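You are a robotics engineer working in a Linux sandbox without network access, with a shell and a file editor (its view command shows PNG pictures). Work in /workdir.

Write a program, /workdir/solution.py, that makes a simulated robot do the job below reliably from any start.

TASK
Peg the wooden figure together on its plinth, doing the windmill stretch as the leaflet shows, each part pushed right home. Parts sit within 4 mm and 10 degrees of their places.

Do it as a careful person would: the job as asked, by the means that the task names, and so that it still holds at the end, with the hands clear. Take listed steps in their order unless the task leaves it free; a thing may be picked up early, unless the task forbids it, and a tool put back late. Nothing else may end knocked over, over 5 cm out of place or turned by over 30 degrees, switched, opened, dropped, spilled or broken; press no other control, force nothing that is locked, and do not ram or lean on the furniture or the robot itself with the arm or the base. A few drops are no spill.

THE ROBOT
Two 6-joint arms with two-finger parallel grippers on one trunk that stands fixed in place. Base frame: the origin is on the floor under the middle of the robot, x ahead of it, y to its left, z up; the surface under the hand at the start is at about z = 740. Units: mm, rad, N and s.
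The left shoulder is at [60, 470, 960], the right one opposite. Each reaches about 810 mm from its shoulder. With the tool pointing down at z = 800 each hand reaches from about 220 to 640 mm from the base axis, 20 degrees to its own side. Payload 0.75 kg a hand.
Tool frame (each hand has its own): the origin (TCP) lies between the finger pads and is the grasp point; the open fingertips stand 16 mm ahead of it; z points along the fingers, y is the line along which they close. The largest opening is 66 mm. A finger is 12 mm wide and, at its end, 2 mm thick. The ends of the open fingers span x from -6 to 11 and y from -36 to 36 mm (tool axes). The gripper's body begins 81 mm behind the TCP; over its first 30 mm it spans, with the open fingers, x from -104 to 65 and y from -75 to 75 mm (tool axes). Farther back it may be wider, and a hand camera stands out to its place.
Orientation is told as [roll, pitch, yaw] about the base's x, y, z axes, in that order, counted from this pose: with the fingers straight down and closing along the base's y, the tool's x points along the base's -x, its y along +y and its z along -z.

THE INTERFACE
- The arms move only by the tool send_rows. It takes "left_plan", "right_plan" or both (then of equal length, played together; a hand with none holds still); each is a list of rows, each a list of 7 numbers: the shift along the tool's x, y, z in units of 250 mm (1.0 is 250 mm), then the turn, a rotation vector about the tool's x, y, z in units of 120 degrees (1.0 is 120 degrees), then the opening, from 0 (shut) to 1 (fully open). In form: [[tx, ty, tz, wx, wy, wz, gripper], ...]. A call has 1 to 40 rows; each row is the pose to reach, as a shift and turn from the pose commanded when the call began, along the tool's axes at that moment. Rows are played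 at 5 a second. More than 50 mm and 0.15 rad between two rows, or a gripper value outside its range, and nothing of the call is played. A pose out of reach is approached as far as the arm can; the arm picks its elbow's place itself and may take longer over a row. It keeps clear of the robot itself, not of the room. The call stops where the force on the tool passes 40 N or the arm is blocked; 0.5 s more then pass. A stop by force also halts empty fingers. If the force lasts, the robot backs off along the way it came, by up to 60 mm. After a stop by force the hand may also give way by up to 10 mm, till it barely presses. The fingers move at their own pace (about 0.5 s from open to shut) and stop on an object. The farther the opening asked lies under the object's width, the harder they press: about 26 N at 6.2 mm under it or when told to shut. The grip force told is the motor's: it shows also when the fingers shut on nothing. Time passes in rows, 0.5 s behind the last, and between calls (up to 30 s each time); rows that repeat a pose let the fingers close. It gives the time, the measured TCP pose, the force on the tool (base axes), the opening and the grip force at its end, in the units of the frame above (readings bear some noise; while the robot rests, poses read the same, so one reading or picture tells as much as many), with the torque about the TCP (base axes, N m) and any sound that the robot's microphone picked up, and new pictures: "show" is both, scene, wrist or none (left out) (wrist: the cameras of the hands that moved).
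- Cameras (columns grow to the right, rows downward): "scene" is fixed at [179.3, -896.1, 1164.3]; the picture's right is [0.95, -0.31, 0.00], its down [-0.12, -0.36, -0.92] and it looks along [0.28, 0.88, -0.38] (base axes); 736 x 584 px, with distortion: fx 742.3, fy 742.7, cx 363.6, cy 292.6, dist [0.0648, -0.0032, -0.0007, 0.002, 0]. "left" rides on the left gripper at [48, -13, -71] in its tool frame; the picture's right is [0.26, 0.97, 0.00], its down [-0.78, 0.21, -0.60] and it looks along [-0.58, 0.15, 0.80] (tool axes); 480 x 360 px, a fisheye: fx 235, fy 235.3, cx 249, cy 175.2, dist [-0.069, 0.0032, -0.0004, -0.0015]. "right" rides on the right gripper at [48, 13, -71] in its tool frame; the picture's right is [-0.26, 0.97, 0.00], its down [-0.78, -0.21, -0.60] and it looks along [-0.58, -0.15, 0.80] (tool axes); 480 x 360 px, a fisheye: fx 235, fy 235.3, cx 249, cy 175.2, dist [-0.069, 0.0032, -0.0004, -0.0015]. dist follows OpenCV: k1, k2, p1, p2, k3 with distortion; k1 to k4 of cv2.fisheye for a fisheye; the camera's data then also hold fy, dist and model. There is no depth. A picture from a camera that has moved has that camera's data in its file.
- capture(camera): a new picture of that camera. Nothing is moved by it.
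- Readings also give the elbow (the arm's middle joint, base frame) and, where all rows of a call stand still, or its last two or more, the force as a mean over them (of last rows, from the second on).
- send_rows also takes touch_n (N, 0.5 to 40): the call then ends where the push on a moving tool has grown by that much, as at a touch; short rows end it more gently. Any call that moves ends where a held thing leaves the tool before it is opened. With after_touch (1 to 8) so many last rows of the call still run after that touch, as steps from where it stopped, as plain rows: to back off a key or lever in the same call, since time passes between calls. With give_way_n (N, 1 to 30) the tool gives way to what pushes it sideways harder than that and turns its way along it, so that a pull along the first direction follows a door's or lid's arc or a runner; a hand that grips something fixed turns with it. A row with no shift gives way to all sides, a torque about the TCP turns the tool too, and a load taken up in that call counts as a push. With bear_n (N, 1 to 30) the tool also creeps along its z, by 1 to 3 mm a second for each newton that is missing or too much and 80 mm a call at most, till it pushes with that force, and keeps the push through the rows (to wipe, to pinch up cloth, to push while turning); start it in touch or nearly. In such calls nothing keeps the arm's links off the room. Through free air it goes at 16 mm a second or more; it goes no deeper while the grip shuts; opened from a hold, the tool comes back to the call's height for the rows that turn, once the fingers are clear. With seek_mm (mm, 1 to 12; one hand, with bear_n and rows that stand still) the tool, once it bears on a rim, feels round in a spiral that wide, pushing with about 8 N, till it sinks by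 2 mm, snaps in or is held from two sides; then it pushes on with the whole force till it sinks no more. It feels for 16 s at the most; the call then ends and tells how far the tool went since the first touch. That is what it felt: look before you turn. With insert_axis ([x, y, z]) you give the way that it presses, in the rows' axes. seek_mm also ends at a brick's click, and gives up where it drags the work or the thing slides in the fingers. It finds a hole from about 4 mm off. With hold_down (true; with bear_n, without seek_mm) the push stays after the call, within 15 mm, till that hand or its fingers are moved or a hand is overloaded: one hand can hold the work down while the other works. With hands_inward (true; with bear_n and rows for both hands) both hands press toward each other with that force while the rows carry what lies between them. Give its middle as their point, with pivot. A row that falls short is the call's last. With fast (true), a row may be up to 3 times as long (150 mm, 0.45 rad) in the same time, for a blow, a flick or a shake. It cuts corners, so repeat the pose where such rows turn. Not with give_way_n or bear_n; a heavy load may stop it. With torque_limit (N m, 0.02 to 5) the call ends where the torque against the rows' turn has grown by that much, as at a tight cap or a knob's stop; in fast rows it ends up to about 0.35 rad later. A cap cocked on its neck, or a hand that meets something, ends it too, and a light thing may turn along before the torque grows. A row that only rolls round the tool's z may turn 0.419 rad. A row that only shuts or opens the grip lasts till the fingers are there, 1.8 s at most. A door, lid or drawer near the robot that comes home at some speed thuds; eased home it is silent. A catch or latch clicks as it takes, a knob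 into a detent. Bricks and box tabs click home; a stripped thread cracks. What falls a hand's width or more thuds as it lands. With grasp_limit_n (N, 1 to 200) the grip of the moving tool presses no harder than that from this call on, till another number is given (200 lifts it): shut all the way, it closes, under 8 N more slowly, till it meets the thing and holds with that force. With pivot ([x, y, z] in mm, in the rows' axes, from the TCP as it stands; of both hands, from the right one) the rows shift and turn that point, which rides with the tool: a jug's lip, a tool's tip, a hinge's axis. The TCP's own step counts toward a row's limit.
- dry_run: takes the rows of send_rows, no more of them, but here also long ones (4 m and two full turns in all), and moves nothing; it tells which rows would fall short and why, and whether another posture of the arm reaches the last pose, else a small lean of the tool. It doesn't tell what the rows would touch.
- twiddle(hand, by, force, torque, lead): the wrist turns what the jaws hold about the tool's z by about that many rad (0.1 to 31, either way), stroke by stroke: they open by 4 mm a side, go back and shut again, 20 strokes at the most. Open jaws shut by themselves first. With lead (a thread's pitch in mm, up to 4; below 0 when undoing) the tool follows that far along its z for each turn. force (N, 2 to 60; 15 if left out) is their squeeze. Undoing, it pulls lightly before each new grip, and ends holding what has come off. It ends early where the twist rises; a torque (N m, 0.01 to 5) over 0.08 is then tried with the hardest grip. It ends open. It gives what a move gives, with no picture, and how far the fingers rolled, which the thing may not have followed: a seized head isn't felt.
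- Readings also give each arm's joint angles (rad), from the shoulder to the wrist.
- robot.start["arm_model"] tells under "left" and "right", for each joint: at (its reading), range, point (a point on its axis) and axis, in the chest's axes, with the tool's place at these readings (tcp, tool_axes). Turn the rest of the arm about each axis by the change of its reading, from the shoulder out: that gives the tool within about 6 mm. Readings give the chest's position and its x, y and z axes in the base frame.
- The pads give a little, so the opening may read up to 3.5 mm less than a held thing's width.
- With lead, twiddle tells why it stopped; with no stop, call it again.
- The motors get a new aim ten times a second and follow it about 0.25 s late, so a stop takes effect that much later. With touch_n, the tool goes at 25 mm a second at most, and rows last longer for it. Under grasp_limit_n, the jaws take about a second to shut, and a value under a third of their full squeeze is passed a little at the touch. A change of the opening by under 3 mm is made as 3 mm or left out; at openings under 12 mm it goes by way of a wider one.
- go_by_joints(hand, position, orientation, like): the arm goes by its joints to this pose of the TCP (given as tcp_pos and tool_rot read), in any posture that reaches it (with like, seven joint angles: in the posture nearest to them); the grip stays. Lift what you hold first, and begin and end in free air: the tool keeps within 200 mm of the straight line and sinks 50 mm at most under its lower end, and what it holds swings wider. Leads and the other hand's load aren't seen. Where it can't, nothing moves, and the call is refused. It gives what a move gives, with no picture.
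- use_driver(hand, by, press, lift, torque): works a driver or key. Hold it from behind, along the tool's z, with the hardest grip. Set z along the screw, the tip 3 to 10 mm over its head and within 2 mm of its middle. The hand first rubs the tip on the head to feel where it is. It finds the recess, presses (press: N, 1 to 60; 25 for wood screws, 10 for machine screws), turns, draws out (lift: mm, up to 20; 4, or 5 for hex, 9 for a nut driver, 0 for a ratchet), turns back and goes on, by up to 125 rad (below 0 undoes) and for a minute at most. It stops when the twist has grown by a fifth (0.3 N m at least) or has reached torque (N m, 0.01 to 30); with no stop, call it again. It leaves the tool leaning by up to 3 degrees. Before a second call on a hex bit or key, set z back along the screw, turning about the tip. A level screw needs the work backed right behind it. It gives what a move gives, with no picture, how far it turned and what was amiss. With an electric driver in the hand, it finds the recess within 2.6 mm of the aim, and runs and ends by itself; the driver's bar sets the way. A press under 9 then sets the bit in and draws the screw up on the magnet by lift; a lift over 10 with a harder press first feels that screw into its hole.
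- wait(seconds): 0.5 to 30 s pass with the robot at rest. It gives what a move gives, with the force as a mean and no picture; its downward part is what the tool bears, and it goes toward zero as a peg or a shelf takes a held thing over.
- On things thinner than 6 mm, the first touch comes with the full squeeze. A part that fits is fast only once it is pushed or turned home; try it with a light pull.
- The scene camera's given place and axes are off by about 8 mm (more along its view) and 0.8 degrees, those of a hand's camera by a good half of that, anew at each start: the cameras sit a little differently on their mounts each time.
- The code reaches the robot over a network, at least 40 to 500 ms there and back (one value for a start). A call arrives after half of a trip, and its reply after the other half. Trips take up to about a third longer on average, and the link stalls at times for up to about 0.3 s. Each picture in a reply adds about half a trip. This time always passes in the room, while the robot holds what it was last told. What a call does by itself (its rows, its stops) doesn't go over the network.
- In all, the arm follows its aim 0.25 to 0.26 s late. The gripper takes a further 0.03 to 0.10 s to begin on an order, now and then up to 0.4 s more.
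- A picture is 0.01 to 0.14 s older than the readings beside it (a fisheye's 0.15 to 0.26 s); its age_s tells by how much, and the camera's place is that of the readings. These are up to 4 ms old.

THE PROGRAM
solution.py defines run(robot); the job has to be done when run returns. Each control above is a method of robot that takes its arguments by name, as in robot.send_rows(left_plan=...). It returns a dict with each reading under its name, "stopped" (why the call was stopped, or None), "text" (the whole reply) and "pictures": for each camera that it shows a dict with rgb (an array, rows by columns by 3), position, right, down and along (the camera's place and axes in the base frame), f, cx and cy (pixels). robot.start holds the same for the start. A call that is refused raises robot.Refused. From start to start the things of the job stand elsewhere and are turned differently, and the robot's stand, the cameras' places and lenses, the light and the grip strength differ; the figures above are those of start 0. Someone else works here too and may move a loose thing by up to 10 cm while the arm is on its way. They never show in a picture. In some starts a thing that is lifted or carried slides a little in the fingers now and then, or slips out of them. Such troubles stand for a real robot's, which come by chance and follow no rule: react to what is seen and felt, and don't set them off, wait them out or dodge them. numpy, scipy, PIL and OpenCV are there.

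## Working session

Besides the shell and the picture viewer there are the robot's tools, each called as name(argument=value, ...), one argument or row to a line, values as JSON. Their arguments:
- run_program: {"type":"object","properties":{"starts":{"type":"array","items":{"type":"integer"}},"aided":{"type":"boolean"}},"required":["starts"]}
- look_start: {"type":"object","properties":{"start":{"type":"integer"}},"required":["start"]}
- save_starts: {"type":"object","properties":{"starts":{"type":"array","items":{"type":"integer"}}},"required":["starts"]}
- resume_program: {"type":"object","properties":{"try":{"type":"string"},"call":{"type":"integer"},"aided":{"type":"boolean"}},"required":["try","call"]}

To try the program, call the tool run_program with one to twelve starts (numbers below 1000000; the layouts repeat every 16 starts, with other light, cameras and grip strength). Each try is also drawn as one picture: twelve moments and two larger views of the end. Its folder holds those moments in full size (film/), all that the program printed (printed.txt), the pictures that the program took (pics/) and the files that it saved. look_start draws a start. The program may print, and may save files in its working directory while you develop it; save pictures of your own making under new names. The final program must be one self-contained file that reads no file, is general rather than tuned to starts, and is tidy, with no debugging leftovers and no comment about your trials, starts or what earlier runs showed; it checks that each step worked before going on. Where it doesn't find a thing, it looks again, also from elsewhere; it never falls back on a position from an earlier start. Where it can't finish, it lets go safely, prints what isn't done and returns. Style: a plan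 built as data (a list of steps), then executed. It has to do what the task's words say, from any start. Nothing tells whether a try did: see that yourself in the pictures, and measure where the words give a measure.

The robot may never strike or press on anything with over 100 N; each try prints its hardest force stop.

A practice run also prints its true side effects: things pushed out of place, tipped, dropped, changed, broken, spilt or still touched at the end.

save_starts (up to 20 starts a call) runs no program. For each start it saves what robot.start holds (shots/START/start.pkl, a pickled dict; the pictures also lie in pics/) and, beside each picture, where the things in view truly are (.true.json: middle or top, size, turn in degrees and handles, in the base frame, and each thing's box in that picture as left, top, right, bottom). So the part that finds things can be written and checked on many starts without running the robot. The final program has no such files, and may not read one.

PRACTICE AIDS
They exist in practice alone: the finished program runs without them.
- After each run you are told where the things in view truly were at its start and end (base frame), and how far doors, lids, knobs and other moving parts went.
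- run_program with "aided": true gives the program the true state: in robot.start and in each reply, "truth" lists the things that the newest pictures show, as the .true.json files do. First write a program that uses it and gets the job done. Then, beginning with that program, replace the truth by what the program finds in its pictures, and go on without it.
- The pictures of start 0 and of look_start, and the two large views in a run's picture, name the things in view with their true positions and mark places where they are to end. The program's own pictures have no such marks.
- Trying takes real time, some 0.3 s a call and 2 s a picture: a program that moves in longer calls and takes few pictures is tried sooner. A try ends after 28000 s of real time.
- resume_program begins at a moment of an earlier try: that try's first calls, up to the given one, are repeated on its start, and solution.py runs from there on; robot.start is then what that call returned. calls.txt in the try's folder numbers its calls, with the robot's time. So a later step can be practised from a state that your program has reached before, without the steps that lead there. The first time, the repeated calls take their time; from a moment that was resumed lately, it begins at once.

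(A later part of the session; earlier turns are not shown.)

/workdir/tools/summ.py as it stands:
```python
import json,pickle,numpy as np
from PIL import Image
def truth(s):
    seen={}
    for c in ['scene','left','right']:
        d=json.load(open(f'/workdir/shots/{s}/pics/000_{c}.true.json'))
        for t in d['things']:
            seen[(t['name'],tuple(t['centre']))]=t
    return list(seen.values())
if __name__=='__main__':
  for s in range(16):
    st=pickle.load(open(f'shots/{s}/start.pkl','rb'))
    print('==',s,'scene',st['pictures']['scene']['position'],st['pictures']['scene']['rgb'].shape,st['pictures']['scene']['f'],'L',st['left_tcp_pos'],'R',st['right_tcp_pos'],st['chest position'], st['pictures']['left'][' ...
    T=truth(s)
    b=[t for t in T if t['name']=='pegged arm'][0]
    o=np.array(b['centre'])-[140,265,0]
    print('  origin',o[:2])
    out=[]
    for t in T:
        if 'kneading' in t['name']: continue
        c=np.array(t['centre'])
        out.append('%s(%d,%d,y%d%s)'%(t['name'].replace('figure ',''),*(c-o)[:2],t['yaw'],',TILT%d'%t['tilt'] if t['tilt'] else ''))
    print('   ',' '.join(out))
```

```bash
cd /workdir && cat dev/handle.py
```

```text
from find import *

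# ---------------------------------------------------------------- taking, setting down and pegging


def watch(world, part, *cameras):
    """Looks at the part; if it is not where it was believed to be, seeks it close by, and else gives it up."""
    views = world.look(*cameras)
    share, count = world.seen(part)
    if share < 0.4 and count > 10:
        pose, found = refit(world, views, part, [part.pose])
        if found > max(0.33, share + 0.1):
            world.belief.retract()
            part.put(part.carrier, pose, doubt(2, 0.04))
            world.absorb(views)
        elif share < 0.25:
            if part.carrier is world.board:
                world.things.remove(part)
            raise Trouble(f'the {part.kind} is not where it should be')


def steer(world, arm, part, goal, within, tries):
    """Glides to the tool frame that goal() gives, looking and correcting till it is this near."""
    for _ in range(tries):
        middle = part.middle
        world.glide(arm, goal(), 8)
        watch(world, part, arm.hand)
        if np.linalg.norm(part.middle - middle) > 6:
            raise Trouble(f'the {part.kind} gave way to the hand')
        shift, angle = stride(arm.pose, goal())
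        if shift + 30 * angle < within:
            break


def lift(world, arm, height):
    """Raises the tool straight up; the soft shoulder is led on till it has taken the load off its stub."""
    start = arm.pose
    goal = arm.joints_for(shifted(start, 8 * UP))
    aims = arm.aims(np.linspace(arm.q, goal, 4)[1:])
    for _ in range(5):
        if world.play(arm, np.concatenate([aims, aims[-1:], aims[-1:]])):
            raise Trouble(f'the {arm.hand} arm was stopped as it lifted')
        if (arm.pose - start)[2, 3] > 5.5:
            break
        aims = np.array([aims[-1], aims[-1] - (0, 0.012, 0, 0, 0, 0)])
    arm.slack = aims[-1] - arm.q
    world.glide(arm, shifted(start, height * UP), 6)


def grasp(world, leg):
    arm, hold, part = leg.arm, leg.hold, leg.part

    def tool(back):
        return part.pose @ leg.spin @ hold.tool @ frame([0, 0, -back])

    park(world, world.other(arm))
    arm.opening_asked = hold.opening
    planned = tool(BACK)
    travel(world, arm, arm.joints_for(planned))
    part.loosen(doubt([1.5, 1.5, 0.3], [0.01, 0.01, 0.04]))
    watch(world, part, arm.hand)
    shift, angle = stride(planned, tool(BACK))
    if shift + 50 * angle > 15:
        raise Trouble(f'the {part.kind} lies otherwise than it seemed')
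    steer(world, arm, part, lambda: tool(22), 3.5, 3)
    steer(world, arm, part, lambda: tool(0), 1.8, 4)
    world.set_fingers(arm, 0)
    world.set_fingers(arm, 0)
    if not (-1.6 if part.kind == 'trunk' else -5) < arm.opening - hold.width < 4:
        raise Trouble(f'the fingers missed the {part.kind}')
    part.put(arm, part.pose, doubt(2, 0.04))
    arm.held = part
    watch(world, part, arm.hand)


def take(world, leg):
    grasp(world, leg)
    lift(world, leg.arm, RISE)
    leg.part.loosen(doubt(1.5, 0.04))
    watch(world, leg.part, leg.arm.hand)


def holding(part, pose):
    """The tool frame that puts the held part in this pose."""
    return pose @ inverse(part.place)


def bring_over(world, arm, goal, way):
    """Carries the held part over the pose that goal() gives, turned about its hole as suits the arm; gives that turn."""
    part, spins = arm.held, SPINS[arm.held.kind]
    _, best = stance(world, standing(world), arm, holding(part, goal() @ spins), arm.opening + 12, way, -1.5)
    if best is None:
        raise Trouble(f'the {part.kind} lies badly in the hand')
    travel(world, arm, arm.joints_for(holding(part, shifted(goal(), way * (RISE + 6)) @ spins[best])))
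    part.loosen(doubt(2, 0.05))
    watch(world, part, arm.hand, 'scene')
    return spins[best]


def line_up(world, arm, goal, height, within):
    """Brings the held part to this height over the pose that goal() gives, and no farther than within off its line."""
    part = arm.held
    for drop in (8, 2, 1, 0.5, 0, 0, 0):
        grip = part.place
        world.glide(arm, holding(part, shifted(goal(), (height + drop) * UP)), 6)
        part.loosen(doubt(0.4, 0.008))
        watch(world, part, *[arm.hand, 'scene'][:1 + (drop < 8 and part.kind in ('hip block', 'trunk'))])
        if drop < 8 and stride(grip, part.place)[1] > 0.08:
            raise Trouble(f'the {part.kind} turns in the fingers')
        miss = gap(goal(), part.pose)
        if drop < 8 and np.linalg.norm(miss[:2]) + 30 * np.linalg.norm(miss[3:]) < within:
            break


def press(world, arm, goal, forces):
    """Lowers the tool to the goal, pushes down with each force in turn till it is there, and eases off."""
    free = arm.force
    aims = arm.aims(subdivided(np.array([arm.q, *world.line(arm, goal)]), 2.5, 0.02))
    lead = aims[-1]
    for force in [*forces, None]:
        if world.play(arm, np.concatenate([aims, subdivided(np.array([aims[-1], lead]), 4, 0.02), [lead] * 3])):
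            raise Trouble(f'the {arm.hand} arm was stopped as it pushed')
        felt = arm.force - free
        aims = lead[None]
        if force is None or (felt[2] > forces[0] / 2 and (arm.pose - goal)[2, 3] < 1):
            break
        lead = lead + 0.8 * arm.strain(felt - max(force, felt[2]) * UP)
    eased = arm.q + arm.slack
    world.play(arm, np.concatenate([aims, subdivided(np.array([lead, eased]), 8, 0.04), [eased]]))


def let_go(world, arm, carrier, pose, deviations):
    """Opens the hand and draws it off; the part is left about at this pose."""
    part = arm.held
    world.set_fingers(arm, arm.opening + 16)
    part.put(carrier, pose, deviations)
    arm.held = None
    if part.kind == 'trunk':
        # The fingers barely clear the trunk, and the figure would follow the least sideways drag.
        narrower = shifted(arm.pose, -5 * pose[:3, 0])
        world.glide(arm, shifted(narrower, 8 * UP), 2)
        world.glide(arm, shifted(narrower, BACK * UP), 6)
    else:
        world.glide(arm, arm.pose @ frame([0, 0, -BACK]))
    return part


def set_down(world, arm, pose):
    place = inverse(world.board.pose) @ pose
    place = place @ bring_over(world, arm, lambda: world.board.pose @ place, UP)
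    line_up(world, arm, lambda: world.board.pose @ place, 5, 2.5)
    press(world, arm, holding(arm.held, shifted(world.board.pose @ place, -0.5 * UP)), [2])
    place[:2, 3] = (inverse(world.board.pose) @ arm.held.pose)[:2, 3]
    part = let_go(world, arm, world.board, world.board.pose @ place, STANDING if place[2, 2] > 0.99 else doubt(2, 0.04))
    watch(world, part, arm.hand)


def off_seat(pose, seat):
    """How far a part in this pose stands proud of its seat, how far aside, and by how many radians it leans."""
    place = inverse(seat) @ pose
    return place[2, 3], np.linalg.norm(place[:2, 3]), np.linalg.norm(place[:2, 2])


def nearest_spin(part, seat):
    """The seat, turned about its peg as the part is, as far as the part may be turned."""
    return min(seat @ SPINS[part.kind], key=lambda spun: stride(spun, part.pose)[1])


def is_home(pose, seat):
    proud, aside, lean = off_seat(pose, seat)
    return abs(proud) < 2.5 and aside < 3 and lean < 0.11


def push_down(world, arm, seat):
    """Pushes the held part down onto its peg; tells whether it went on."""
    part = arm.held
    press(world, arm, holding(part, seat()), [5, 7, 9])
    part.loosen(doubt(2, 0.05))
    world.plinth.loosen(doubt([0.5, 0.5, 0], [0, 0, 0.004]))
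    watch(world, part, arm.hand, 'scene')
    proud, aside, _ = off_seat(part.pose, seat())
    return proud < 3.5 and aside < 4


def watch_neck(world, arm):
    """Looks at the held head and at the figure, which sways at the least push; gives the frame of its neck."""
    arm.held.loosen(doubt(0.3, 0.015))
    for part in world.figure():
        if part.kind != 'shoe':
            part.loosen(doubt([2, 1, 0.3], 0.006 if part.kind in ('trunk', 'wristband arm') else 0.02))
    watch(world, arm.held, arm.hand, 'scene')
    return next(part.pose @ NECK for part in world.figure() if part.kind == 'trunk')


def face_neck(world, arm, seat):
    """Brings the hole of the held head exactly before the neck."""
    head = arm.held
    world.glide(arm, holding(head, seat() @ frame([0, 0, NECK_LENGTH + 8])), 6)
    for _ in range(7):
        neck = watch_neck(world, arm)
        proud, aside, _ = off_seat(head.pose, neck)
        if aside < 0.7 and proud < NECK_LENGTH + 5.5:
            break
        goal = frame(carry(neck, [0, 0, NECK_LENGTH + 3]), seat()[:3, :3])
        world.inch(arm, holding(head, goal), head.pose[:3, 3])


def slide_along(world, arm, seat, end):
    """Slides the held head along the neck till it is this far from home; tells whether it got there.

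    Where it binds, the figure gives way; the head is then eased round about till the figure springs back.
    """
    head, neck, binds = arm.held, watch_neck(world, arm), 0
    proud = off_seat(head.pose, neck)[0]
    way, line = np.sign(end - proud), (inverse(seat()) @ neck)[:2, 3] * (proud > NECK_LENGTH)
    for _ in range(22):
        easing = rot_z(2.4 * binds - 2.4)[:2, :2] @ (inverse(seat()[:3, :3]) @ UP)[:2] * min(binds, 1 + binds / 12)
        depth = way * min(way * off_seat(head.pose, seat())[0] + 4, way * proud + 7, way * end + 2)
        world.inch(arm, holding(head, seat() @ frame([*(line + easing), depth])), head.pose[:3, 3])
        neck = watch_neck(world, arm)
        before, proud = proud, off_seat(head.pose, neck)[0]
        if way * (end - proud) < 0.6 or (way * (end - proud) < 1.6 and binds > 1):
            return True
        binds = binds + 1 if way * (proud - before) < 1 else 0
    return False


def slide_home(world, arm, seat):
    return slide_along(world, arm, seat, 0)


def draw_off(world, arm, seat):
    """Draws the held part off its peg."""
    if arm.held.kind == 'head':
        slide_along(world, arm, seat, NECK_LENGTH + 3)
    else:
        world.glide(arm, shifted(arm.pose, (PEG_LENGTH + 10 - off_seat(arm.held.pose, seat())[0]) * UP), 4)


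def leave_home(world, arm, seat):
    """Lets the part go on its seat and looks at it."""
    part = let_go(world, arm, world.plinth, seat(), doubt(2, 0.03))
    watch(world, part, arm.hand, 'scene')
    if is_home(part.pose, seat()):
        part.put(world.plinth, seat(), doubt(0.3, 0.004) * (1 + 3 * (part.kind == 'head')))


def peg_on(world, arm, place):
    """Pegs the held part at this place on the plinth."""
    def seat():
        return world.plinth.pose @ place

    kind = arm.held.kind
    place = place @ bring_over(world, arm, seat, seat()[:3, 2])
    for _ in range(3):
        if kind == 'head':
            face_neck(world, arm, seat)
        else:
            line_up(world, arm, seat, PEG_LENGTH + 3, 1)
        if (slide_home if kind == 'head' else push_down)(world, arm, seat):
            return leave_home(world, arm, seat)
        draw_off(world, arm, seat)
    raise Trouble(f'the {kind} does not go on')


def reseat(world, leg, place, bare):
    """Takes hold of a built part that leans or stands proud, and brings it home with all that it is pegged to."""
    def seat():
        return world.plinth.pose @ place

    arm, part = leg.arm, leg.part
    grasp(world, leg)
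    place = inverse(world.plinth.pose) @ nearest_spin(part, seat())
    if (slide_home if part.kind == 'head' else push_down)(world, arm, seat) or not bare:
        leave_home(world, arm, seat)
    else:
        draw_off(world, arm, seat)
        peg_on(world, arm, place)


def put_away(world, arm):
    """Sets the held part down on a free spot: as it should stand, or else as it hangs in the fingers."""
    part = arm.held
    hanging = frame(R=(inverse(world.board.pose) @ part.pose)[:3, :3])
    for rest in (RESTS[part.kind], shifted(hanging, -carry(hanging, part.shape.points)[:, 2].min() * UP)):
        rests, hemmed = free_rests(world, standing(world), part.kind, rest)
        tools = holding(part, rests[:, None] @ SPINS[part.kind])
        for i in np.argsort(reach_costs(arm, tools, UP)[1].min(1) + hemmed)[:200]:
            if stance(world, standing(world), arm, tools[i], arm.opening + 16, UP)[0] < 9:
                return set_down(world, arm, rests[i])
    raise Trouble(f'there is no place for the {part.kind}')


def clear_hand(world, arm):
    """Empties the hand and takes it aside."""
    if arm.held is not None:
        world.set_fingers(arm, 0)
        if arm.opening > 3:
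            put_away(world, arm)
        else:
            world.things.remove(arm.held)
            arm.held = None
    if arm.opening_asked == 0:
        world.set_fingers(arm, arm.opening + 24)
    if room_of(world, arm, arm.q[None])[0] < 15:
        world.glide(arm, arm.pose @ frame([0, 0, -BACK]))
        world.look(arm.hand, 'scene')
    park(world, arm)
```

```bash
cd /workdir && cat dev/job.py dev/harness.py; cat tools/build.py; cat tools/sub.py
```

```text
from handle import *

# ---------------------------------------------------------------- the job


class Step:
    """Peg a part of this kind at this place on the plinth, on the parts of these earlier steps."""

    def __init__(self, name, kind, place, *below):
        self.name, self.kind, self.place, self.below = name, kind, place, below


STEPS = [
    Step('left shoe', 'shoe', frame([55, 33, 18])),
    Step('right shoe', 'shoe', frame([55, -33, 18])),
    Step('left shin', 'shin', frame([55, 33, 42]), 'left shoe'),
    Step('right shin', 'shin', frame([55, -33, 42]), 'right shoe'),
    Step('left thigh', 'thigh', frame([55, 33, 108]), 'left shin'),
    Step('right thigh', 'thigh', frame([55, -33, 108]), 'right shin'),
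    Step('hip block', 'hip block', frame([55, 0, 178]), 'left thigh', 'right thigh'),
    Step('pegged arm', 'pegged arm', frame([-45, 0, 18])),
    Step('trunk', 'trunk', frame([-45, 0, 152]), 'hip block', 'pegged arm'),
    Step('wristband arm', 'wristband arm', frame([-45, 0, 258]), 'trunk'),
    Step('head', 'head', frame([-45, 0, 152]) @ NECK, 'trunk'),
]
MOST_MOVES, MOST_TROUBLES = 70, 20


class Job:
    """Works through the steps, one carry at a time, from what the world looks like after each."""

    def __init__(self, world):
        self.world, self.built, self.foreseen = world, {}, set()

    def seat(self, step):
        return self.world.plinth.pose @ step.place

    def resting_on(self, step):
        return [each for each in self.built if step.name in each.below]

    def astray(self):
        """The built steps whose parts are not home."""
        return [step for step, part in self.built.items() if not is_home(part.pose, self.seat(step))]

    def undone(self):
        return [step for step in STEPS if step not in self.built or step in self.astray()]

    def last_step(self, part):
        return [step for step in STEPS if step.kind == part.kind][-1]

    def things_at(self, step, part):
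        """What will stand about when this step comes, the part aside."""
        world, earlier = self.world, [each for each in STEPS[:STEPS.index(step)] if each not in self.built]
        used = [thing for thing in world.loose() if thing.kind != step.kind and thing.kind in [each.kind for each in earlier]]
        return standing(world, part, *used) + [Thing(world.belief, each.kind, self.seat(each)) for each in earlier]

    def put_by(self, part, avoid=()):
        """The cost and legs of setting the part down now where it can be fetched at its turn."""
        world, step = self.world, self.last_step(part)
        return plan_carry(world, part, self.seat(step), standing(world, part), self.things_at(step, part), avoid)

    def early_leg(self, step):
        """A carry that fetches a later part out of a corner that the growing figure would shut off, if there is one."""
        world = self.world
        for part in world.loose():
            last = self.last_step(part)
            if last is not step and part not in self.foreseen:
                self.foreseen.add(part)
                cost, _ = plan_carry(world, part, self.seat(last), self.things_at(last, part))
                if cost > 25:
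                    cost_now, legs = self.put_by(part)
                    if cost_now < cost - 3:
                        return legs[0]
        return None

    def next_leg(self, step):
        """The next carry toward this step: of its own part, or of one that is in the way."""
        world, seat = self.world, self.seat(step)
        parts = world.loose(step.kind)
        if not parts:
            raise Trouble(f'no {step.kind} is to be seen')
        _, legs = min([plan_carry(world, part, seat, standing(world, part)) for part in parts], key=lambda plan: plan[0])
        if legs:
            return legs[0]
        for part in parts:
            for other in sorted(world.loose(), key=lambda thing: np.linalg.norm(thing.middle - part.middle))[1:6]:
                _, legs = plan_carry(world, part, seat, standing(world, part, other))
                avoid = [other.middle, part.middle] + [leg.rest[:3, 3] for leg in legs[:-1]]
                for leg in self.put_by(other, avoid)[1] if legs else ():
                    return leg
        raise Trouble(f'there is no way to carry the {step.kind}')

    def carried_by(self, support, step):
        """Where the part of the step would be if it had swayed with the part that bears it."""
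        pose, place = self.built[support].pose, support.place
        height = step.place[2, 3] - place[2, 3]
        return shifted(self.seat(step), (pose - self.seat(support))[:3] @ (0, 0, height, 1))

    def inspect(self):
        """Looks closely at what is built, and takes back the steps whose parts have come off."""
        world, views, lost = self.world, [], []
        for part in self.built.values():
            part.loosen(doubt(3, 0.03))
        for _ in range(2):
            views += look_at(world, np.mean([part.middle for part in self.built.values()], 0), 300, views)
        for arm in world.arms.values():
            park(world, arm)
        views += world.look('scene')
        for step in sorted(self.built, key=STEPS.index):
            part = self.built[step]
            poses = [part.pose] + [self.carried_by(each, step) for each in self.built if each.name in step.below and each not in lost]
            pose, share = refit(world, views, part, poses)
            home = nearest_spin(part, self.seat(step))
            _, share_at_home = trace_alone(views, part.kind, home, doubt(0.5, 0.005), standing(world, part))
            if share_at_home > 0.8 * share:
                pose = home
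            proud, aside, lean = off_seat(pose, self.seat(step))
            if share > 0.25 and max(abs(proud) / 20, aside / 40, lean / 0.35) < 1:
                part.put(world.plinth, pose, doubt(0.7, 0.01))
            else:
                lost.append(step)
        for step in reversed(lost):
            if self.resting_on(step):
                self.built[step].put(world.plinth, self.seat(step), doubt(1, 0.01))
            else:
                world.things.remove(self.built.pop(step))
        return views

    def check(self):
        """Sees whether all parts still stand where they stood, and finds those that do not."""
        world = self.world
        self.built = {step: part for step, part in self.built.items() if part in world.figure()}
        for part in world.loose():
            part.loosen(doubt([0.3, 0.3, 0], [0, 0, 0.01]))
        views = world.look('scene')
        for part in [part for part in world.loose() if world.lacks(part)]:
            world.things.remove(part)
        if self.astray() or any(map(world.lacks, world.figure())) or len(self.built) == len(STEPS):
            views = self.inspect()
        if missing(world):
            take_stock(world, views)

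    def mend(self):
        """Brings home what leans or stands proud, by the highest limb that can be reached."""
        world = self.world
        for step in sorted(self.astray(), key=lambda each: (STEPS.index(each) > 7, abs(STEPS.index(each) - 7))):
            leg = plan_hold(world, self.built[step])
            if leg is not None:
                world.failed_grips.append((leg.arm, leg.hold))
                return reseat(world, leg, step.place, not self.resting_on(step))
        raise Trouble('the figure leans and cannot be reached')

    def advance(self, step):
        world = self.world
        leg = self.early_leg(step) or self.next_leg(step)
        world.failed_grips.append((leg.arm, leg.hold))
        take(world, leg)
        if leg.rest is None:
            self.built[step] = leg.part
            peg_on(world, leg.arm, step.place)
        else:
            set_down(world, leg.arm, leg.rest)
        world.failed_grips.pop()

    def clear_hands(self):
        for arm in self.world.arms.values():
            clear_hand(self.world, arm)

    def work(self):
        troubles, hands_clear = 0, True
        for _ in range(MOST_MOVES):
            try:
                if not hands_clear:
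                    self.clear_hands()
                hands_clear = True
                self.check()
                if not self.undone() or troubles > MOST_TROUBLES:
                    return
                if self.astray():
                    self.mend()
                else:
                    self.advance(self.undone()[0])
            except (Trouble, self.world.robot.Refused) as trouble:
                print(f'trouble: {trouble}')
                troubles, hands_clear = troubles + 1, False


def run(robot):
    world = World(robot)
    job = Job(world)
    survey(world)
    job.work()
    job.clear_hands()
    print('not done: ' + ', '.join(step.name for step in job.undone()) if job.undone() else 'the figure is built')
"""Development only: runs the built program with logging."""
import pickle, time, os, traceback, numpy as np, cv2
import built as B
from built import *
KIND={'toy shoe':'shoe','figure shin':'shin','figure thigh':'thigh','hip block':'hip block','pegged arm':'pegged arm','figure trunk':'trunk','wristband arm':'wristband arm','figure head':'head','weighted plinth':'plinth'}
np.set_printoptions(precision=1,suppress=True,linewidth=200)
class Tap:
    def __init__(s,robot):
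        s._r=robot; s.start=robot.start; s.Refused=robot.Refused; s.log=[('start',{},robot.start)]; s.last=robot.start; s.f=open('notes.txt','w'); s.goal=None; s.truth=robot.start.get('truth',[]); s.time=0; s.views=[]; s.world=None
    def __getattr__(s,name):
        def call(**k):
            r=getattr(s._r,name)(**k); s.log.append((name,k,r)); s.last=r; s.time=r.get('time',s.time)
            if r.get('truth'): s.truth=r['truth']
            if r.get('stopped'): s.say('   STOP',r['stopped'])
            if name=='send_rows':
                x=[l for l in r['text'].split('\n') if l and not l.startswith(('left','right','chest','time','stop'))]
                if x: s.say('   TEXT',x)
            return r
        return call
    def say(s,*a): print('[%d]'%(len(s.log)-1),*a,file=s.f,flush=True)
    def save(s):
        for _,_,r in s.log:
            for p in r.get('pictures',{}).values():
                p['rgb']=None
        pickle.dump(s.views,open('views.pkl','wb'))
        pickle.dump(s.log,open('log.pkl','wb'))
def truth_pose(t):
    k=KIND[t['name']]; R=rot_z(np.radians(t['yaw']+90))
    p=np.array(t['centre'])-R@(SHAPES[k].centre if k!='trunk' else [38,0,0]); p[2]=t['foot_top_z'][0]
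    return frame(p,R)
def overlay(view,traces,s=2):
    im=cv2.resize(view.rgb,None,fx=s,fy=s,interpolation=cv2.INTER_CUBIC)
    edge=cv2.resize(view.clear,None,fx=s,fy=s,interpolation=cv2.INTER_NEAREST); im[cv2.morphologyEx(edge,cv2.MORPH_GRADIENT,np.ones((2,2)))>0]=(0,160,160)
    for t in traces:
        if t.view is not view or not len(t.points): continue
        ok=(np.abs(t.misses())<t.leeway)&(t.worth>.2)
        for u,g in zip(np.rint((view.project(carry(t.thing.pose,t.points))+.5)*s-.5).astype(int),ok):
            cv2.rectangle(im,(int(u[0]),int(u[1])),(int(u[0])+1,int(u[1])+1),(0,255,0) if g else (255,0,255),-1)
    return im
def rel(pose,seat):
    T=inverse(seat)@pose
    return np.r_[T[:3,3],np.degrees([T[0,2],T[1,2],np.arctan2(T[1,0],T[0,0])])]
def true_of(tap,part):
    c=[t for t in tap.truth if KIND.get(t['name'])==part.kind]
    if not c: return ''
    t=min(c,key=lambda t:np.linalg.norm(t['centre']-part.middle)); return 'true %s yaw%d tilt%d foot%d'%(np.array(t['centre']).astype(int),t['yaw']+90,t['tilt'],t['foot_top_z'][0])
def wrap(owner,name,before=None,after=None):
    old=getattr(owner,name)
    def new(*a,**k):
        if before: before(*a,**k)
        r=old(*a,**k)
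        if after: after(r,*a,**k)
        return r
    setattr(owner,name,new)
def instrument(tap):
    os.makedirs('ov',exist_ok=True); S=dict(part=None,goal=None,press=False)
    def state(): 
        p=S['part']
        if p is None: return ''
        s='%s mid%s'%(p.kind,p.middle)
        if S['goal']: s+=' rel%s'%rel(p.pose,S['goal']())
        elif not isinstance(p.carrier,Arm): s+=' tilt%.1f'%np.degrees(np.arccos(min(1,p.pose[2,2])))
        if isinstance(p.carrier,Arm): s+=' grip%s'%(gap(p.place,S['grip'])*[1,1,1,57,57,57])
        return s
    def absorbed(tr,self,views,*a,**k):
        if self is not tap.world.belief: return
        for i,v in enumerate(views):
            if tap.world: tap.views.append(dict(call=len(tap.log)-1,camera=[n for n,c in tap.world.cameras.items() if c is v.camera][0],picture={k:(x if k!='rgb' else cv2.imencode('.png',v.rgb)[1].tobytes()) for k,x in v.picture.items()},pose=v.pose,clear=np.packbits(v.clear),green=v.green,things=[(t.kind,t.pose) for t in tap.world.things]))
            cv2.imwrite('ov/%03d_%d.jpg'%(len(tap.log)-1,i),overlay(v,tr,2 if v.fisheye else 1)[...,::-1],[cv2.IMWRITE_JPEG_QUALITY,85])
        m=' '.join('%d/%d'%(t.matches(),len(t.points)) for t in tr if t.thing is S['part'])
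        bad=' '.join('%s:%d/%d'%(t.thing.kind[:6],t.matches(),len(t.points)) for t in tr if t.thing is not S['part'] and len(t.points)>30 and t.matches()<.3*len(t.points))
        tap.say('   look',m,state(),true_of(tap,S['part']) if S['part'] else '','BAD '+bad if bad else '')
    wrap(Belief,'absorb',after=absorbed)
    wrap(View,'__init__',after=lambda r,v,p,*a:setattr(v,'picture',p))
    wrap(World,'__init__',after=lambda r,w,*a:setattr(tap,'world',w))
    def taking(w,leg,*a):
        part=leg.part
        S.update(part=part,goal=None,grip=inverse(leg.spin@leg.hold.tool))
        tap.say('== take',part.kind,leg.arm.hand,'tilt',leg.hold.tilt,'flip'*leg.hold.flip,'at',leg.hold.at,'t=%d'%tap.time,'->','seat' if leg.rest is None else leg.rest[:3,3])
    wrap(B,'grasp',taking,lambda r,w,leg,*a:tap.say('   holds',leg.arm.opening,'grip',[x[2][leg.arm.hand+'_grip_force'] for x in tap.log[-3:] if x[0]=='send_rows']))
    wrap(B,'bring_over',lambda w,arm,goal,*a:(S.update(goal=goal),tap.say(' - bring')))
    wrap(B,'press',lambda w,arm,*a,**k:S.update(press=True,free=arm.force),lambda *a,**k:S.update(press=False))
    wrap(B,'let_go',lambda *a:tap.say(' - let go'),lambda r,w,*a:tap.say('   plinth',rel(w.plinth.pose,w.board.pose),true_of(tap,w.plinth)))
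    wrap(World,'play',after=lambda r,w,arm,*a:S['press'] and tap.say('   press',arm.force-S['free'],'open',arm.opening,state()))
    wrap(B,'find_part',after=lambda r,w,views,kind,*a:tap.say('   find',kind,'%.2f'%r[0],len(views),'views',carry(r[1],SHAPES[kind].centre),'tilt %.0f'%np.degrees(np.arccos(min(1,r[1][2,2]))),true_of(tap,Thing(None,kind,r[1]))))
    wrap(World,'reconsider',lambda w,v,t:S.update(was=t.pose),lambda r,w,v,t:tap.say('   RECONSIDER',t.kind,gap(t.pose,S['was'])[[0,1,5]]*[1,1,57],'%.2f %d'%w.seen(t)))
    wrap(B,'refit',after=lambda r,*a:tap.say('   REFIT %.2f'%r[1]))
    wrap(Job,'inspect',lambda j:tap.say('INSPECT'),lambda r,j:[tap.say('   built',s.name,rel(p.pose,j.seat(s))[:5],true_of(tap,p)) for s,p in j.built.items() if np.abs(rel(p.pose,j.seat(s))[:5]).max()>1.5])
    wrap(B,'reseat',lambda *a:tap.say('RESEAT'))
    wrap(B,'watch_neck',after=lambda r,w,arm:tap.say('   neck',rel(arm.held.pose,r)[:5],'sway',(inverse(w.plinth.pose)@r-STEPS[-1].place)[:3,3]))
    wrap(Trouble,'__init__',lambda e,m:tap.say('TROUBLE',m))
    wrap(Job,'check',lambda *a:S.update(part=None,goal=None))
    wrap(B,'plan_carry',lambda *a:S.update(t=time.process_time()),lambda r,w,part,*a:(r[0]>25 or time.process_time()-S['t']>5) and tap.say('   plan',part.kind,'%.0f'%r[0],len(r[1]),'legs','%.0fs'%(time.process_time()-S['t'])))
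    return S
def named():
    N={('shape',k):v for k,v in SHAPES.items()}
    N.update({('step',i):s for i,s in enumerate(STEPS)})
    return N
def checkpoint(tap,job):
    N={id(v):k for k,v in named().items()}; N[id(tap)]=('tap',)
    job.world.traces=[]
    with open('ck_%03d.pkl'%(len(tap.log)-1+tap.first),'wb') as f:
        p=pickle.Pickler(f); p.persistent_id=lambda o:N.get(id(o)); p.dump(job)
def restore(tap,path):
    N=named(); N['tap',]=tap
    u=pickle.Unpickler(open(path,'rb')); u.persistent_load=lambda k:N[k]; job=u.load(); tap.world=job.world
    return job
def run_logged(robot):
    tap=Tap(robot); instrument(tap); tap.first=0
    wrap(Job,'check',lambda job,*a:checkpoint(tap,job))
    try:
        if os.path.exists('/workdir/dev/raw.py'): exec(open('/workdir/dev/raw.py').read(),dict(vars(B),tap=tap))
        elif robot.start.get('time',1)>0 and os.path.exists('/workdir/dev/resume.txt'):
            path=open('/workdir/dev/resume.txt').read().strip(); n=int(path[-7:-4]); tap.log+=[('skip',{},{})]*n
            job=restore(tap,path); hook='/workdir/dev/hook.py'
            if os.path.exists(hook): exec(open(hook).read(),dict(vars(B),**dict(B=B,os=os,true_of=true_of,rel=rel,job=job,world=job.world,tap=tap)))
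            else: job.work(); job.clear_hands(); print([s.name for s in job.undone()])
        elif os.path.exists('/workdir/dev/hook.py'):
            world=World(tap); job=Job(world); survey(world); exec(open('/workdir/dev/hook.py').read(),dict(vars(B),**dict(B=B,os=os,true_of=true_of,rel=rel,job=job,world=world,tap=tap)))
        else: B.run(tap)
    except Exception: tap.say(traceback.format_exc()); print('FAILED')
    finally: tap.save()
"""Concatenates the modules into one file."""
import re,sys,os
ORDER=['geom','cam','kit','belief','arm','world','room','holds','find','handle','job']
def build():
    out=[]
    for m in ORDER:
        p=f'/workdir/dev/{m}.py'
        if os.path.exists(p): out.append(re.sub(r'^from (%s) import \*\n+'%'|'.join(ORDER),'',open(p).read(),flags=re.M).strip('\n'))
    return '\n\n\n'.join(out)+'\n'
if __name__=='__main__':
    s=build(); open('/workdir/dev/built.py','w').write(s)
    if 'final' in sys.argv: open('/workdir/solution.py','w').write(s)
    print(len(s.splitlines()),'lines')
def sub(f,a,b):
    s=open('/workdir/dev/'+f).read(); assert s.count(a)==1,(f,a,s.count(a)); open('/workdir/dev/'+f,'w').write(s.replace(a,b))
```

```bash
cd /workdir && cat tools/tries.py tools/lifts.py | head -70; grep -h -B2 -A1 RECONSIDER runs/028_start3[34]/notes.txt | cut -c1-170 | head -40; cat tools/plantest.py
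```

```text
"""tries.py RUNPREFIX: push attempts for each pegging."""
import sys,re,glob,collections
R=collections.defaultdict(list)
for pre in sys.argv[1:]:
  for d in sorted(glob.glob(f'/workdir/runs/{pre}*')):
    L=open(d+'/notes.txt').read().split('\n'); kind=None; n=0; prev=''
    for l in L+['== take end']:
        if '== take' in l:
            if kind and n: R[kind].append('%s:%d%s'%(d.split('start')[-1],n,'' if done else 'x'))
            m=re.search(r'== take (.*?) (left|right).*-> seat',l); kind=m[1] if m else None; n=0; done=False; over=False
        if kind and not over:
            if ' press ' in l and ' press ' not in prev: n+=1
            if kind=='head' and ' neck ' in l: n+=1
            if 'let go' in l: done=over=True
            if 'TROUBLE' in l: over=True
        prev=l
for k,v in R.items(): print(k,len(v),*[x for x in v if not x.endswith(':1')])
import sys,glob,pickle,re,numpy as np
sys.path.insert(0,'/workdir/dev')
from built import *
np.set_printoptions(precision=2,suppress=True,linewidth=220)
def moment(q,m):
    T,e,w,_=linkage(q); u=np.array([np.cos(q[0]),np.sin(q[0]),0])
    return 9.81e-3*u@(0.79*e*.74+.74*(e+(w-e)*.63)+.95*(w+T[:3,2]*90)+m*T[:3,3])
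out=[]
for d in sorted(glob.glob(f'/workdir/runs/{sys.argv[1]}*')):
    try: L=pickle.load(open(d+'/log.pkl','rb'))
    except Exception: continue
    N=open(d+'/notes.txt').read().split('\n'); kind=None
    for l in N:
        m=re.match(r'\[(\d+)\] == take (.*?) (left|right) tilt (\S+)',l)
        if m: kind,h,tilt=m[2],m[3],m[4]
        m=re.match(r'\[(\d+)\] +holds',l)
        if m:
            i=int(m[1]); j=i+1
            while j<len(L) and L[j][0]=='send_rows': j+=1
            if j>=len(L): continue
            q=lambda r:np.delete(r[h+'_joint angles'],2)*JOINT_SIGNS[h]
            a,b=L[i-1][2],L[j-1][2]
            F=[np.array(x[2].get(h+'_mean force',x[2][h+'_wrist_force'])) for x in L[i+1:j]]
            out.append((moment(q(a),.27 if kind=='trunk' else .05),d[-2:],i,kind[:5],h[0],tilt,'steps',j-i-2,'rise %.0f'%(b[h+'_tcp_pos'][2]-a[h+'_tcp_pos'][2]),'Fz',np.round([f[2] for f in F]),'Fr %.0f'%max(np.hypot(*f[:2]) for f in F),'q',q(a)[1:3]))
for o in sorted(out,key=lambda o:-o[0])[:int(sys.argv[2])]: print('%.1f'%o[0],*o[1:])
[5]    look    BAD board:62/260
[5]    look    BAD board:58/262
[5]    RECONSIDER board [-0.  0.  0.] 0.22 262
[7]    look    
--
[300]    look 73/90 hip block mid[ 608.3 -281.8  770.2] rel[ 0.3  1.1  0.1  0.   0.  -0.6] true [ 607 -285  771] yaw140 tilt0 foot749 
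[300]    look 72/90 hip block mid[ 608.2 -282.   770.2] rel[ 0.3  0.9  0.1  0.   0.  -0.6] true [ 607 -285  771] yaw140 tilt0 foot749 BAD plinth:15/55
[300]    RECONSIDER plinth [-0. -0. -0.] 0.27 55
[302]    look    
--
[304]    look 51/77 hip block mid[ 607.6 -282.4  770.1] tilt0.1 true [ 607 -285  771] yaw140 tilt0 foot749 
[304]    look 50/78 hip block mid[ 607.6 -282.5  770.1] tilt0.1 true [ 607 -285  771] yaw140 tilt0 foot749 BAD plinth:15/64
[304]    RECONSIDER plinth [-0. -0. -0.] 0.23 64
[306]    look 34/64 hip block mid[ 607.5 -282.6  770.1] tilt0.1 true [ 607 -285  771] yaw140 tilt0 foot749 BAD plinth:6/45
--
[316]    look 32/39 hip block mid[ 603.1 -282.5  794.2] grip[ 0.1  0.2 -0.1 -0.2  0.7 -0.6] true [ 603 -284  796] yaw140 tilt1 foot772 BAD plinth:6/73
[316]    look 32/37 hip block mid[ 603.1 -282.2  794.7] grip[ 0.1  0.3 -0.  -0.5  0.6 -0.6] true [ 603 -284  796] yaw140 tilt1 foot772 BAD shoe:6/35
[316]    RECONSIDER plinth [-1.6  9.   0.8] 0.79 73
[316]  - bring
--
[18]    look    BAD board:159/630
[18]    look    BAD board:151/626
[18]    RECONSIDER board [ 0.  0. -0.] 0.24 626
[18]    find trunk 1.27 7 views [503.5  -0.4 807.3] tilt 0 true [498   0 807] yaw0 tilt0 foot749
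--
[25]    look    BAD shoe:11/81
[25]    look    BAD board:154/521 shoe:11/81
[25]    RECONSIDER board [ 0. -0. -0.] 0.30 521
[25]    find shoe 0.54 1 views [631.1 125.1 758.4] tilt 105 true [361  -4 766] yaw126 tilt0 foot749
--
[82]    look    BAD board:155/529
[82]    look    BAD board:155/531
[82]    RECONSIDER board [-0.  0.  0.] 0.29 531
[82] == take shoe right tilt 0  at (-2, 0, 16.5) t=182 -> seat
--
[115]    look    BAD board:155/528
[115]    look    BAD board:154/528
[115]    RECONSIDER board [-0. -0. -0.] 0.29 528
[115] == take shin right tilt 45  at (0, 0, 46) t=233 -> seat
--
import sys; sys.path[:0]=['/workdir/dev','/workdir/tools']
from harness import *
from summ import truth
def world_of(s):
    class F: pass
    f=F(); f.start=pickle.load(open(f'/workdir/shots/{s}/start.pkl','rb')); w=World(f); T=truth(s)
    o=[np.array(t['centre'])-[140,265,72] for t in T if t['name']=='pegged arm'][0]
    w.board=w.add('board',None,frame(o),doubt(1,.01)); w.plinth=w.add('plinth',w.board,frame(o),doubt(1,.01))
    for t in T:
        if t['name'] in KIND and t['name']!='weighted plinth':
            k=KIND[t['name']]; P=truth_pose(t)
            if t['tilt'] and k=='trunk':
                P=frame(R=rot_z(np.radians(t['yaw']+90)))@RESTS[k]; P=shifted(P,(np.array(t['centre'])-carry(P,[38,0,58.5]))*[1,1,0]+[0,0,749])
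            elif t['tilt']: continue
            w.add(k,w.board,P,doubt(1,.01))
    return w
def txt(plan):
    return '+'.join('%s%d%s%s'%(l.arm.hand[0].upper(),l.hold.tilt,'f'*l.hold.flip,'p'*(l.hold.width<9)) for l in plan[1])+'(%.0f)'%plan[0]
if __name__=='__main__':
  for s in map(int,sys.argv[1:]):
    w=world_of(s); out=[]; t0=time.time(); first=[Thing(w.belief,t.kind,t.pose) for t in w.things[2:]]; index={t:i for i,t in enumerate(w.things[2:])}
    for step in STEPS:
        seat=w.plinth.pose@step.place
        ps=[p for p in w.things if p.kind==step.kind and p.carrier is w.board]
        if not ps: part=w.add(step.kind,w.board,np.eye(4),doubt(1,.01)); out.append('?')
        else:
            plan,part=min([(plan_carry(w,p,seat,standing(w,p)),p) for p in ps],key=lambda x:x[0][0]); out.append(step.kind[:4]+':'+txt(plan))
            if plan[0]>25: out[-1]+='/early:'+txt(plan_carry(w,part,seat,w.things[:2]+[g for i,g in enumerate(first) if i!=index[part]],standing(w,part)))
        part.put(w.plinth,seat,doubt(1,.01))
    print(s,*[o for o in out if '+' in o or 'inf' in o or '?' in o],'%.0fs'%(time.time()-t0),flush=True)
```

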